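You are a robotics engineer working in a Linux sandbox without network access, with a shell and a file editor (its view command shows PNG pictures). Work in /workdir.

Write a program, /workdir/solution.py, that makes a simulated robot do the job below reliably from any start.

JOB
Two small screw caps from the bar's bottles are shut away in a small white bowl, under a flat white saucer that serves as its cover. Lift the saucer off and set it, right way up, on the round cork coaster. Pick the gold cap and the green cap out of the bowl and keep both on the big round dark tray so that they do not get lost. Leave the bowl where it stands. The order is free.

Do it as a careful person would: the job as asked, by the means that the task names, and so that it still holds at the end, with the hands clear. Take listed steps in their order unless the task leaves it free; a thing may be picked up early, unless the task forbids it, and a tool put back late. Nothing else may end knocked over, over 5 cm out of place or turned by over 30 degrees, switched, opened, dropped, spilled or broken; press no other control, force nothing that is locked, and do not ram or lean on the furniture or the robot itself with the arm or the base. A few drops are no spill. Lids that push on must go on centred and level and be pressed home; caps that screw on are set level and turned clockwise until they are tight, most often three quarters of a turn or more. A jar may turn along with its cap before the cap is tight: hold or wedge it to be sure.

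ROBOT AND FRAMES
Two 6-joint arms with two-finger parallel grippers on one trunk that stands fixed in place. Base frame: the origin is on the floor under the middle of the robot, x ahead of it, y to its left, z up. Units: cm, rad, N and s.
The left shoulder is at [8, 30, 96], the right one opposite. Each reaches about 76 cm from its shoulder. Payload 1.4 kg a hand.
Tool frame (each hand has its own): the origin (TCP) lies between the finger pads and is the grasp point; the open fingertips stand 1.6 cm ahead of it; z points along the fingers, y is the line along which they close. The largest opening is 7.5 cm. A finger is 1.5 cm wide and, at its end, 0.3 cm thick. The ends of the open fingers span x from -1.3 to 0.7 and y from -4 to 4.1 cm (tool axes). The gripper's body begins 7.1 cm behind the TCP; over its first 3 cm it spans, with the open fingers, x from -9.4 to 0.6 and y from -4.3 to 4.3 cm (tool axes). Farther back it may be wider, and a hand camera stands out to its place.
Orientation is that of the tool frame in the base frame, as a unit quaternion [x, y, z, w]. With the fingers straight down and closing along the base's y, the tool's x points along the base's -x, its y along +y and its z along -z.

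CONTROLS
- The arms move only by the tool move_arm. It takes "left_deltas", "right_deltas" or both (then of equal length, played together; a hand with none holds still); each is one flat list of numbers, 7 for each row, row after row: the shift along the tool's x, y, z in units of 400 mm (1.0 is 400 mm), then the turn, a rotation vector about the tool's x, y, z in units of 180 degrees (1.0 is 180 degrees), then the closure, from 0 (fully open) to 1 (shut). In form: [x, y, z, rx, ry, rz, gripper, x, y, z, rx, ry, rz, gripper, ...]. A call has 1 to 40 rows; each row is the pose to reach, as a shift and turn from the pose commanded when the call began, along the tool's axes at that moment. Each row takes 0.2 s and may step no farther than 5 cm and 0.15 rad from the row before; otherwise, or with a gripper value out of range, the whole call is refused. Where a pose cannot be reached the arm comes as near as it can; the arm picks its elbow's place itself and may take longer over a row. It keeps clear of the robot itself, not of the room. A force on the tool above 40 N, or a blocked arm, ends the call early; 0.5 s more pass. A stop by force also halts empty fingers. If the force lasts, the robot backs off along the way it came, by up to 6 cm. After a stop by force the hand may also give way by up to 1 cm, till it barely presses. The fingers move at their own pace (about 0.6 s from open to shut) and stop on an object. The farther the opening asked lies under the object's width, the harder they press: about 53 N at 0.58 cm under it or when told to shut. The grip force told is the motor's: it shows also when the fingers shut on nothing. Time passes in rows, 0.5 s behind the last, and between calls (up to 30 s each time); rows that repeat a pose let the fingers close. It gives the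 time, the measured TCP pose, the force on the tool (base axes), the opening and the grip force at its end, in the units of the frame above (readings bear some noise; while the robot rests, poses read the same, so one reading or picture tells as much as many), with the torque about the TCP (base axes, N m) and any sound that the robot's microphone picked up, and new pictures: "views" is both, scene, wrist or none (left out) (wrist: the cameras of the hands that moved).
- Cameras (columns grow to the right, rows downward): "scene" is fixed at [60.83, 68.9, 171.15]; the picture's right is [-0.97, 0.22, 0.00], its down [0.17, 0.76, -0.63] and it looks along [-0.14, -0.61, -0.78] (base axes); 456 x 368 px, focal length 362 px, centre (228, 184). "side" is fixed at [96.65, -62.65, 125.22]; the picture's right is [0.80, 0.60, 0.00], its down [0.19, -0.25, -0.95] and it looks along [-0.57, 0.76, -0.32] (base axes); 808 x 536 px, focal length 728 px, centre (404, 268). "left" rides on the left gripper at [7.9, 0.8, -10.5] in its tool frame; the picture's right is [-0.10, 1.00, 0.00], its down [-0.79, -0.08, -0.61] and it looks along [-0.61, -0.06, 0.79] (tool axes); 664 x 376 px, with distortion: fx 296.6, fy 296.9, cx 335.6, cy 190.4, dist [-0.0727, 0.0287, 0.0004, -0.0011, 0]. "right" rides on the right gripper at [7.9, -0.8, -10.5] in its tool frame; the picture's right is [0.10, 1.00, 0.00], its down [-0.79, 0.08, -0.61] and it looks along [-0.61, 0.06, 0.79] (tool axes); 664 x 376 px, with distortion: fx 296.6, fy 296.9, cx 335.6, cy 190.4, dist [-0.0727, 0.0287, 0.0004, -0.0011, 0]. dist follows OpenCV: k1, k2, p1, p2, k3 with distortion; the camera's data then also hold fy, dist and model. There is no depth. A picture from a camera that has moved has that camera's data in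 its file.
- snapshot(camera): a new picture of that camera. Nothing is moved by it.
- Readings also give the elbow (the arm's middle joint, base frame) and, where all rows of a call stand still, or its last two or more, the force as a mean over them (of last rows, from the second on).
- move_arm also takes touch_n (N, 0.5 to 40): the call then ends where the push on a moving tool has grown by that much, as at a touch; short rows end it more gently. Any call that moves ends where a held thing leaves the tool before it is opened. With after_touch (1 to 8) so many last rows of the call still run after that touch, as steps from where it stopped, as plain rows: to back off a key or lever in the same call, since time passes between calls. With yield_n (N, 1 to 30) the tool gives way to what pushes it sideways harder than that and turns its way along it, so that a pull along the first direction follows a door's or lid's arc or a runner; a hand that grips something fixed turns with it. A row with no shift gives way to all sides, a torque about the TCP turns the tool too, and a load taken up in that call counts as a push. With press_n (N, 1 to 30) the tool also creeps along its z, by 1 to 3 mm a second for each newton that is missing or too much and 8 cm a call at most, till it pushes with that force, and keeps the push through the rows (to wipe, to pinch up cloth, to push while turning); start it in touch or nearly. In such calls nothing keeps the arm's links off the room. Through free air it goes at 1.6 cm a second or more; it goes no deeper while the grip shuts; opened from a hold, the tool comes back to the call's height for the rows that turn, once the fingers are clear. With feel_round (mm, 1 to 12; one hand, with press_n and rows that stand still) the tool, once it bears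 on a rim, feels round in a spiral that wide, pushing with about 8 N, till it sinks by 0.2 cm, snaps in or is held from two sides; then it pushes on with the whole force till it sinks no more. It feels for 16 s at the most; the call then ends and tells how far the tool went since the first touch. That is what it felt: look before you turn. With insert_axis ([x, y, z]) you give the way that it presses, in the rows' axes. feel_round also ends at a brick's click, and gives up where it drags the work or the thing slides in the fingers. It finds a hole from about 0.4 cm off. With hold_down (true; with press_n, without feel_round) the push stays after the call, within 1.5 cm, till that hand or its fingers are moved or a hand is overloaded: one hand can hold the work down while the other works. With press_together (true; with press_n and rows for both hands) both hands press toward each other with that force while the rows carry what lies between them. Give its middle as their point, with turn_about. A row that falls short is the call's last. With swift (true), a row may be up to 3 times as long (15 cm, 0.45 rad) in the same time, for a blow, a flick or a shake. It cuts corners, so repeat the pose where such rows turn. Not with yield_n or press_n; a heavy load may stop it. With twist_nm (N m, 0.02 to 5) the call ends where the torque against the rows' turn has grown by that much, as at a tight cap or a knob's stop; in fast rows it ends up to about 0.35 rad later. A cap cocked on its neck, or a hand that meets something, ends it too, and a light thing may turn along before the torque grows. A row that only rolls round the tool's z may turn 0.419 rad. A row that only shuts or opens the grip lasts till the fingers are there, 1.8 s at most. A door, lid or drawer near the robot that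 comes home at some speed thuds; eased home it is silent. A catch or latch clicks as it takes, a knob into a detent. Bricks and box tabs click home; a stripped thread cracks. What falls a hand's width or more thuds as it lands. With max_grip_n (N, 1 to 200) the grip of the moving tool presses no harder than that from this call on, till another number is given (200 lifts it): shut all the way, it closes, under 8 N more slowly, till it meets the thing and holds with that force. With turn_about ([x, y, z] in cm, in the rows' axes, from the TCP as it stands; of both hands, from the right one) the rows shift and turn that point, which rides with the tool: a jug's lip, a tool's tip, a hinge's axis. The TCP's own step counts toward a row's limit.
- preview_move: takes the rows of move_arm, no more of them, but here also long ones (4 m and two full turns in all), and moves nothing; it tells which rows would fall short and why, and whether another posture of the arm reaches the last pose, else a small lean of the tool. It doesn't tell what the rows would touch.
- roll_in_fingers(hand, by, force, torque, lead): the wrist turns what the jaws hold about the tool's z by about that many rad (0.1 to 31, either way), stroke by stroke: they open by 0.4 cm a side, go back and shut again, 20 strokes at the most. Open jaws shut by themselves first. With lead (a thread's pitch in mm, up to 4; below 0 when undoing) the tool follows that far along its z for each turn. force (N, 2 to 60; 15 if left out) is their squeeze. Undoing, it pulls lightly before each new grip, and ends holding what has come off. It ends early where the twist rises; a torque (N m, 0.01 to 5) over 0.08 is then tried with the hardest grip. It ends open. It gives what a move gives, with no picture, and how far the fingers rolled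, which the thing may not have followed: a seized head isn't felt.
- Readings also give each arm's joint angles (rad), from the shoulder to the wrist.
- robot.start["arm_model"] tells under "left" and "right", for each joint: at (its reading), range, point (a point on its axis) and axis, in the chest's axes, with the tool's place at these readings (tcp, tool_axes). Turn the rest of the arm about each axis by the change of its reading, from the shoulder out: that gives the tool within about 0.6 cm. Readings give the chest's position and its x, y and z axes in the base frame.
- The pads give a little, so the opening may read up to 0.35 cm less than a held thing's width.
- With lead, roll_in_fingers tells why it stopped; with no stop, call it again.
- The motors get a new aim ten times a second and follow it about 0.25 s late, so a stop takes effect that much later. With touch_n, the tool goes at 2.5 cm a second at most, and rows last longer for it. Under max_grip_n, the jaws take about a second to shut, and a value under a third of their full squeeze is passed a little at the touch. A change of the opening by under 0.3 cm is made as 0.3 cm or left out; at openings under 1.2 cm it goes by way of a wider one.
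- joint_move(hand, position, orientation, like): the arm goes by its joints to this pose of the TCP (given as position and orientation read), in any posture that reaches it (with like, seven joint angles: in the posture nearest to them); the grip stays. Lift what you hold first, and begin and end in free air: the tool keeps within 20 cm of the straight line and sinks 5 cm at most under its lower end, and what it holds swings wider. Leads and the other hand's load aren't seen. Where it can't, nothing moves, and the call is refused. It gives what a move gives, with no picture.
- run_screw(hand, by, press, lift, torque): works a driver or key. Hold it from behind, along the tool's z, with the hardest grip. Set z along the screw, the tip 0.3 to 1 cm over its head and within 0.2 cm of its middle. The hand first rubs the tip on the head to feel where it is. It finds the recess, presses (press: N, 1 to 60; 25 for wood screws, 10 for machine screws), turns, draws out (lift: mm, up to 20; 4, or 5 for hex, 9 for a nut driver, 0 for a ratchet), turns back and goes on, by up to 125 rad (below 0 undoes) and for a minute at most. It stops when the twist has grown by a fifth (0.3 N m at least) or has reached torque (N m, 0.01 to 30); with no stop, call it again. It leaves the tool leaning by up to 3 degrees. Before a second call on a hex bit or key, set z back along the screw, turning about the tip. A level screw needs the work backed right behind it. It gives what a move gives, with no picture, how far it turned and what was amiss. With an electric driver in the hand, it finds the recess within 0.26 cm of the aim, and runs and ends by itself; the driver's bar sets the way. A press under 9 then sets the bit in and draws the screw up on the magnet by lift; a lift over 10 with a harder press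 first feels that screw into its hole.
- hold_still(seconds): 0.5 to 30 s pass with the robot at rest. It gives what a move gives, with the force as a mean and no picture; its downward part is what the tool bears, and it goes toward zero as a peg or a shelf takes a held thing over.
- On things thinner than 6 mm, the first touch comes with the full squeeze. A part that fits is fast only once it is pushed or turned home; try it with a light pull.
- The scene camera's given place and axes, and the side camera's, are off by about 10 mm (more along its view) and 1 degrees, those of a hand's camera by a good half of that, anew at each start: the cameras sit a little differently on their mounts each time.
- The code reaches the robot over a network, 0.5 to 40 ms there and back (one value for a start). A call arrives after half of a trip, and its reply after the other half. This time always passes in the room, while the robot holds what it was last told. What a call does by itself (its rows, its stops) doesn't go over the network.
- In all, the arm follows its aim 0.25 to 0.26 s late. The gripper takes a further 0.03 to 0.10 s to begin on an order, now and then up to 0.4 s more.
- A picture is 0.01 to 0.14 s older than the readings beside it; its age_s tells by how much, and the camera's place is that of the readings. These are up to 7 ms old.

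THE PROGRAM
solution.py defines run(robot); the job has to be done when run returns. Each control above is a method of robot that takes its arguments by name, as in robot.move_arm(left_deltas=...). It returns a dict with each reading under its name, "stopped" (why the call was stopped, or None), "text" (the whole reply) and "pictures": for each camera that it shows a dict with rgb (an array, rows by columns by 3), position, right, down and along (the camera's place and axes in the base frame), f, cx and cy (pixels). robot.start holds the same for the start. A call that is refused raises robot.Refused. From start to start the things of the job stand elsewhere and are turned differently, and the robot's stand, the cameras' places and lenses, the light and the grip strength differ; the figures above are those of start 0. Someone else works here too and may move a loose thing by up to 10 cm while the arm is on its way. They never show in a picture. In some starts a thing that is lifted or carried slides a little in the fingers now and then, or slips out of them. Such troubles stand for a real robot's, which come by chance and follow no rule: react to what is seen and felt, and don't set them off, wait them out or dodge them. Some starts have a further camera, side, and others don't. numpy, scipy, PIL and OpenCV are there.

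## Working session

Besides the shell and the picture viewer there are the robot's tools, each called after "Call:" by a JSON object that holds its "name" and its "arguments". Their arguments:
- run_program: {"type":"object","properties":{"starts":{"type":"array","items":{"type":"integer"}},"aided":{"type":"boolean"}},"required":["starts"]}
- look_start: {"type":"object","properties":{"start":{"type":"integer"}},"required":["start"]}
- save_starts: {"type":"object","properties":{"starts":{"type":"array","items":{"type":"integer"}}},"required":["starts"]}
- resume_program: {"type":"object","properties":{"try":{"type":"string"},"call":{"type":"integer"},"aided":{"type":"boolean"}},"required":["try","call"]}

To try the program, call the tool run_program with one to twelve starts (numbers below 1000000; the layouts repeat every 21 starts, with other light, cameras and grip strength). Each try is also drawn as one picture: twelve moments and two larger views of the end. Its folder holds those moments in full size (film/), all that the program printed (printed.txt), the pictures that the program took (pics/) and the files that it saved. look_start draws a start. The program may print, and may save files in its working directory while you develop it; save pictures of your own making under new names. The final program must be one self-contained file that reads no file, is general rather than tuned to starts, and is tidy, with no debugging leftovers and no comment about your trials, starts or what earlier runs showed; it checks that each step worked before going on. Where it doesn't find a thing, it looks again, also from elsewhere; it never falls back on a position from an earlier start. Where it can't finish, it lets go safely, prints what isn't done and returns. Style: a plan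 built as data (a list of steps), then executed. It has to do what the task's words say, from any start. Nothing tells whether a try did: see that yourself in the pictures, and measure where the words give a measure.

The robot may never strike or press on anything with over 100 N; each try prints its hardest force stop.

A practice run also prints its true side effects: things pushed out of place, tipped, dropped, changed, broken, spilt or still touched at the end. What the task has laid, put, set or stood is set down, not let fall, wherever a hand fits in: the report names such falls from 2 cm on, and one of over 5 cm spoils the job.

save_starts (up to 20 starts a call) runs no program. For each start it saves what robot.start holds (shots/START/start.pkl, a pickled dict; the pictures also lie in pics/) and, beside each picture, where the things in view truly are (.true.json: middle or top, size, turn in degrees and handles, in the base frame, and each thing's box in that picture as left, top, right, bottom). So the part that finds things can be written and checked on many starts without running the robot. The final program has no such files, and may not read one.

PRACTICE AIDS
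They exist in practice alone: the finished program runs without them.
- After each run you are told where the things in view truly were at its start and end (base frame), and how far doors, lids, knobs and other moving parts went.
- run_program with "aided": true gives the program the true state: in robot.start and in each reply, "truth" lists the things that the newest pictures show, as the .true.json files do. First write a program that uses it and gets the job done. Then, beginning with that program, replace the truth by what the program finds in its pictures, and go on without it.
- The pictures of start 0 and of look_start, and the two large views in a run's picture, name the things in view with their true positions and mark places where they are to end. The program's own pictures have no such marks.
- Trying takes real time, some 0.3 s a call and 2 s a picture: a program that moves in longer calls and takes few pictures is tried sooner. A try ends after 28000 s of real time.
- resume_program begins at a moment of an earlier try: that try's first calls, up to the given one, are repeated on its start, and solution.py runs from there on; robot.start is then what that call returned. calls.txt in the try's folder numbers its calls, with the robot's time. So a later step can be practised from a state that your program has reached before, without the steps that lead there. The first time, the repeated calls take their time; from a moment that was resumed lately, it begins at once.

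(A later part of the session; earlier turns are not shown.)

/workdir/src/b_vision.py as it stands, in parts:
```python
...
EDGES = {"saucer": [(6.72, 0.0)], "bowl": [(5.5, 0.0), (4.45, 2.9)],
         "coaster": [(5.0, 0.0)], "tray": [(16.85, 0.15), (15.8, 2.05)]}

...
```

```bash
cd /workdir && sed -i 's/"tray": \[(16.85, 0.15), (15.8, 2.05)\]/"tray": [(17.1, 0.25), (15.8, 2.05)]/' src/b_vision.py && grep -h "watch_saucer" runs/008*/trace.txt | cut -c26-120 | awk '{print}' | sort -k3 | head -70; grep -h "sight coaster ±4\|sight saucer ±4" runs/008*/trace.txt | cut -c12-110
```

```text
±1.5 q 0.56 d [-0.06 -0.02  0.03] lean [0.1 0.2] true-err [ 0.02 -0.66  0.08] tilt 1
±1.5 q 0.57 d [-0.07 -0.04  0.03] lean [-0.2  0.3] true-err [0.02 0.09 0.11] tilt 1
±1.5 q 0.58 d [ 0.13 -0.21 -0.07] lean [0.4 0.8] true-err [ 0.15 -0.06  0.23] tilt 1
±1.5 q 0.60 d [ 0.22  0.02 -0.1 ] lean [ 0.1 -1. ] true-err [-0.13  0.17  0.32] tilt 1
±1.5 q 0.61 d [-0.06  0.03 -0.02] lean [-0.1  0.1] true-err [ 0.02 -0.18  0.08] tilt 1
±1.5 q 0.62 d [ 0.07 -0.03 -0.02] lean [-0.1 -0.4] true-err [-0.06 -0.56  0.22] tilt 1
±1.5 q 0.63 d [-0.02 -0.01  0.03] lean [0.1 0. ] true-err [-0.1   0.44  0.37] tilt 0
±1.5 q 0.64 d [-0.01 -0.03 -0.03] lean [ 0.2 -0.1] true-err [-0.23 -0.3   0.09] tilt 1
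±1.5 q 0.65 d [-0.01  0.05  0.02] lean [-0.2 -0.2] true-err [0.28 0.1  0.1 ] tilt 1
±1.5 q 0.66 d [-0.14  0.07 -0.07] lean [1.6 0.8] true-err [-0.15 -0.13  0.13] tilt 2
±1.5 q 0.67 d [ 0.01  0.   -0.06] lean [0.2 0. ] true-err [-0.16  0.11  0.09] tilt 0
±1.5 q 0.67 d [ 0.07  0.04 -0.02] lean [-0. -0.] true-err [ 0.3  -0.44  0.04] tilt 0
±1.5 q 0.67 d [ 0.18  0.04 -0.08] lean [ 0.7 -0.5] true-err [0.29 0.27 0.21] tilt 1
±1.5 q 0.67 d [-0.39  0.2   0.21] lean [1.2 1.3] true-err [-0.3   1.07  0.07] tilt 2
±1.5 q 0.68 d [ 0.01 -0.04  0.04] lean [0.1 0.2] true-err [-0.08 -0.01  0.17] tilt 0
±1.5 q 0.68 d [ 0.09  0.02 -0.02] lean [ 0.6 -0. ] true-err [-0.11 -0.43  0.01] tilt 1
±1.5 q 0.68 d [-0.    0.06 -0.04] lean [1.2 0.7] true-err [ 0.14 -0.33  0.25] tilt 1
±1.5 q 0.68 d [-0.01  0.02  0.02] lean [0.9 0.5] true-err [ 0.02 -0.22  0.07] tilt 1
±1.5 q 0.68 d [-0.1  -0.03 -0.22] lean [1.5 0.8] true-err [-0.01 -0.29  0.19] tilt 2
±1.5 q 0.69 d [ 0.    0.02 -0.  ] lean [ 1.2 -0.1] true-err [ 0.19 -0.21  0.2 ] tilt 1
±1.5 q 0.69 d [-0.03  0.02  0.02] lean [ 0.4 -0. ] true-err [ 0.08 -0.33  0.08] tilt 1
±1.5 q 0.69 d [-0.1   0.18  0.13] lean [1.2 1.4] true-err [0.39 0.13 0.2 ] tilt 2
±1.5 q 0.70 d [ 0.01  0.   -0.01] lean [0.7 0.1] true-err [ 0.25 -0.23  0.21] tilt 1
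±1.5 q 0.70 d [ 0.04 -0.03 -0.04] lean [ 0.3 -0.3] true-err [0.3  0.03 0.33] tilt 1
±1.5 q 0.70 d [ 0.09  0.01 -0.  ] lean [ 0.5 -0. ] true-err [ 0.23 -0.72  0.03] tilt 1
±1.5 q 0.70 d [-0.04 -0.08  0.  ] lean [1.7 0.1] true-err [ 0.3  -0.49  0.2 ] tilt 2
±1.5 q 0.70 d [-0.08 -0.01  0.02] lean [0.3 0.2] true-err [ 0.34 -0.05  0.14] tilt 1
±1.5 q 0.70 d [-0.08 -0.04  0.06] lean [-0.7 -0.3] true-err [-0.13 -0.32  0.26] tilt 0
±1.5 q 0.71 d [ 0.09 -0.01 -0.02] lean [1.  0.3] true-err [ 0.19 -0.44  0.15] tilt 1
±1.5 q 0.71 d [-0.01 -0.02 -0.01] lean [-0.1 -0.1] true-err [ 0.19 -0.37  0.3 ] tilt 1
±1.5 q 0.71 d [-0.01 -0.02 -0.04] lean [-0. -0.] true-err [-0.06 -0.36  0.11] tilt 0
±1.5 q 0.71 d [-0.01 -0.06  0.  ] lean [1.  0.2] true-err [ 0.31 -0.75  0.15] tilt 1
±1.5 q 0.71 d [-0.03 -0.01  0.  ] lean [ 0.5 -0.1] true-err [-0.38  0.56  0.12] tilt 1
±1.5 q 0.71 d [-0.05  0.02  0.  ] lean [-0.1  0.2] true-err [ 0.06 -0.23  0.18] tilt 0
±1.5 q 0.71 d [-0.08 -0.14 -0.12] lean [1.4 0.4] true-err [-0.03  0.1   0.15] tilt 1
±1.5 q 0.71 d [-0.25  0.23 -0.08] lean [1.  1.2] true-err [ 0.57 -0.84  0.12] tilt 2
±1.5 q 0.72 d [-0.    0.03  0.03] lean [ 0.5 -0. ] true-err [-0.27 -0.39  0.17] tilt 1
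±1.5 q 0.72 d [-0.04 -0.04  0.02] lean [-0.1 -0. ] true-err [ 0.34 -0.47  0.15] tilt 0
±1.5 q 0.72 d [-0.06 -0.03 -0.02] lean [ 0.3 -0.1] true-err [-0.14  0.29  0.13] tilt 1
±1.5 q 0.72 d [-0.11 -0.    0.04] lean [-0.1  0.3] true-err [ 0.45 -0.94  0.04] tilt 1
±1.5 q 0.72 d [-0.14 -0.1   0.02] lean [-0.2  0.3] true-err [ 0.17 -0.01  0.19] tilt 1
±1.5 q 0.72 d [-0.16 -0.1   0.09] lean [-0.1  0.5] true-err [-0.41  0.81  0.13] tilt 1
±1.5 q 0.72 d [0.03 0.03 0.05] lean [0.6 0.3] true-err [-0.07 -0.33  0.11] tilt 1
±1.5 q 0.73 d [ 0.02  0.02 -0.03] lean [ 0.1 -0. ] true-err [-0.03 -0.49  0.18] tilt 1
±1.5 q 0.73 d [ 0.21  0.01 -0.31] lean [ 0.4 -0.1] true-err [ 0.12 -0.1   0.27] tilt 1
±1.5 q 0.73 d [-0.06  0.02  0.01] lean [0.1 0.5] true-err [-0.34 -0.15  0.07] tilt 0
±1.5 q 0.73 d [-0.11  0.24 -0.04] lean [0.5 2.6] true-err [0.21 0.09 0.21] tilt 3
±1.5 q 0.73 d [-0.29 -0.    0.25] lean [-0.2  1.3] true-err [ 0.22 -0.61  0.32] tilt 1
±1.5 q 0.74 d [ 0.03 -0.03 -0.01] lean [-0.2 -0. ] true-err [-0.09 -0.37  0.29] tilt 1
±1.5 q 0.74 d [ 0.05 -0.02 -0.01] lean [0.2 0. ] true-err [-0.04 -0.02  0.29] tilt 1
±1.5 q 0.74 d [ 0.07  0.05 -0.05] lean [0.6 0. ] true-err [ 0.13 -0.42  0.2 ] tilt 1
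±1.5 q 0.74 d [-0.22 -0.02 -0.18] lean [-0.3  2.1] true-err [ 0.06 -0.38  0.15] tilt 2
±1.5 q 0.75 d [-0.03  0.03  0.03] lean [-0.3  0.1] true-err [ 0.18 -0.79  0.24] tilt 0
±1.5 q 0.75 d [-0.15 -0.24  0.24] lean [-0.3 -0.8] true-err [-0.1  -0.09  0.21] tilt 1
coaster ±4 q 0.57 d [ 0.77  1.24 -0.63] lean [ 0.7 -2.4] true-err [ 0.07  0.44 -0.63] tilt 0
saucer ±4 q 0.74 d [ 0.48 -0.04  0.39] lean [-0.5 -0.2] true-err [-0.04 -0.25  0.39] tilt 0
saucer ±4 q 0.74 d [ 0.23 -0.17  0.23] lean [-0.2  0.6] true-err [ 0.02 -0.25  0.23] tilt 0
coaster ±4 q 0.62 d [-1.47 -0.77 -0.74] lean [ 1.4 -0.3] true-err [ 0.12  0.44 -0.74] tilt 0
saucer ±4 q 0.75 d [ 0.15 -0.58  0.37] lean [-0.6 -0. ] true-err [0.12 0.17 0.37] tilt 0
saucer ±4 q 0.74 d [ 0.32 -0.32  0.23] lean [-0.3  0.7] true-err [0.19 0.06 0.23] tilt 0
coaster ±4 q 0.63 d [-0.36 -0.97 -1.35] lean [ 2.4 -0.5] true-err [-0.15 -0.15 -1.35] tilt 0
saucer ±4 q 0.76 d [ 0.23 -1.25  0.27] lean [-0.2 -0.2] true-err [ 0.46 -0.69  0.27] tilt 0
saucer ±4 q 0.76 d [ 0.1  -0.22  0.23] lean [-0.   0.2] true-err [ 0.1  -0.56  0.23] tilt 0
coaster ±4 q 0.66 d [-0.06 -1.9  -0.86] lean [1.4 0.7] true-err [ 0.13 -0.3  -0.86] tilt 0
saucer ±4 q 0.76 d [ 0.49 -1.54  0.44] lean [-0.8  0.1] true-err [ 0.29 -0.34  0.44] tilt 0
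saucer ±4 q 0.75 d [ 0.24 -0.37  0.24] lean [-0.3  0.8] true-err [ 0.24 -0.54  0.24] tilt 0
coaster ±4 q 0.58 d [ 0.27 -0.25  0.41] lean [-1.6 -2.4] true-err [0.2  0.26 0.41] tilt 0
saucer ±4 q 0.73 d [0.94 0.56 0.26] lean [-0.4  0. ] true-err [-0.24 -0.11  0.26] tilt 0
saucer ±4 q 0.74 d [ 0.09 -0.4   0.25] lean [-0.2  0.6] true-err [-0.29 -0.64  0.25] tilt 0
coaster ±4 q 0.50 d [ 2.95 -1.21  0.31] lean [-1.1 -2.1] true-err [0.26 0.09 0.31] tilt 0
saucer ±4 q 0.75 d [ 2.53 -1.33  0.33] lean [-0.8  0.3] true-err [-0.09 -0.29  0.33] tilt 0
saucer ±4 q 0.77 d [ 0.05 -0.36  0.17] lean [-0.4  0.9] true-err [-0.07 -0.72  0.17] tilt 0
coaster ±4 q 0.60 d [-0.31 -3.51 -0.71] lean [ 0.5 -2.7] true-err [ 0.04  0.64 -0.71] tilt 0
saucer ±4 q 0.77 d [-0.04 -3.18  0.39] lean [-0.  -0.3] true-err [-0.05 -0.04  0.39] tilt 0
saucer ±4 q 0.72 d [ 0.12 -0.19  0.26] lean [0.4 0.2] true-err [-0.05 -0.23  0.26] tilt 0
coaster ±4 q 0.64 d [-0.55  0.12  0.33] lean [-1.5 -0. ] true-err [0.37 0.29 0.33] tilt 0
saucer ±4 q 0.76 d [ 0.71 -0.88  0.37] lean [-0.8  0.3] true-err [-0.09  0.25  0.37] tilt 0
saucer ±4 q 0.78 d [ 0.09 -0.4   0.25] lean [-0.6  0.9] true-err [-0.08 -0.22  0.25] tilt 0
coaster ±4 q 0.56 d [2.35 3.46 0.54] lean [-2.1 -0.4] true-err [ 0.46 -0.17  0.54] tilt 0
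saucer ±4 q 0.70 d [1.68 2.31 0.34] lean [-0.5  0.1] true-err [-0.04 -0.11  0.34] tilt 0
saucer ±4 q 0.78 d [ 0.35 -0.49  0.31] lean [-0.2  0.8] true-err [-0.21 -0.72  0.31] tilt 0
coaster ±4 q 0.61 d [-0.8   2.24 -0.81] lean [ 1.3 -1.2] true-err [-0.04 -0.13 -0.81] tilt 0
saucer ±4 q 0.74 d [-0.66  0.99  0.44] lean [-0.8 -0.1] true-err [ 0.27 -0.53  0.44] tilt 0
saucer ±4 q 0.72 d [ 0.39 -0.4   0.28] lean [-0.2  0.7] true-err [-0.   -0.75  0.28] tilt 0
coaster ±4 q 0.60 d [-0.83  2.36 -0.63] lean [1.  0.9] true-err [ 0.32  0.06 -0.63] tilt 0
saucer ±4 q 0.74 d [-0.14  0.2   0.36] lean [-0.9  0.3] true-err [0.35 0.15 0.36] tilt 0
saucer ±4 q 0.74 d [ 0.2  -0.28  0.25] lean [-0.6  0.7] true-err [ 0.29 -0.06  0.25] tilt 0
coaster ±4 q 0.52 d [ 0.19 -0.85  1.39] lean [-3.9  3. ] true-err [ 0.67 -0.04  1.39] tilt 0
saucer ±4 q 0.76 d [-1.14 -0.09  0.45] lean [-0.2  0.1] true-err [-0.41  0.86  0.45] tilt 0
saucer ±4 q 0.71 d [ 0.15 -0.44  0.4 ] lean [0.3 0.4] true-err [-0.34 -0.04  0.4 ] tilt 0
```

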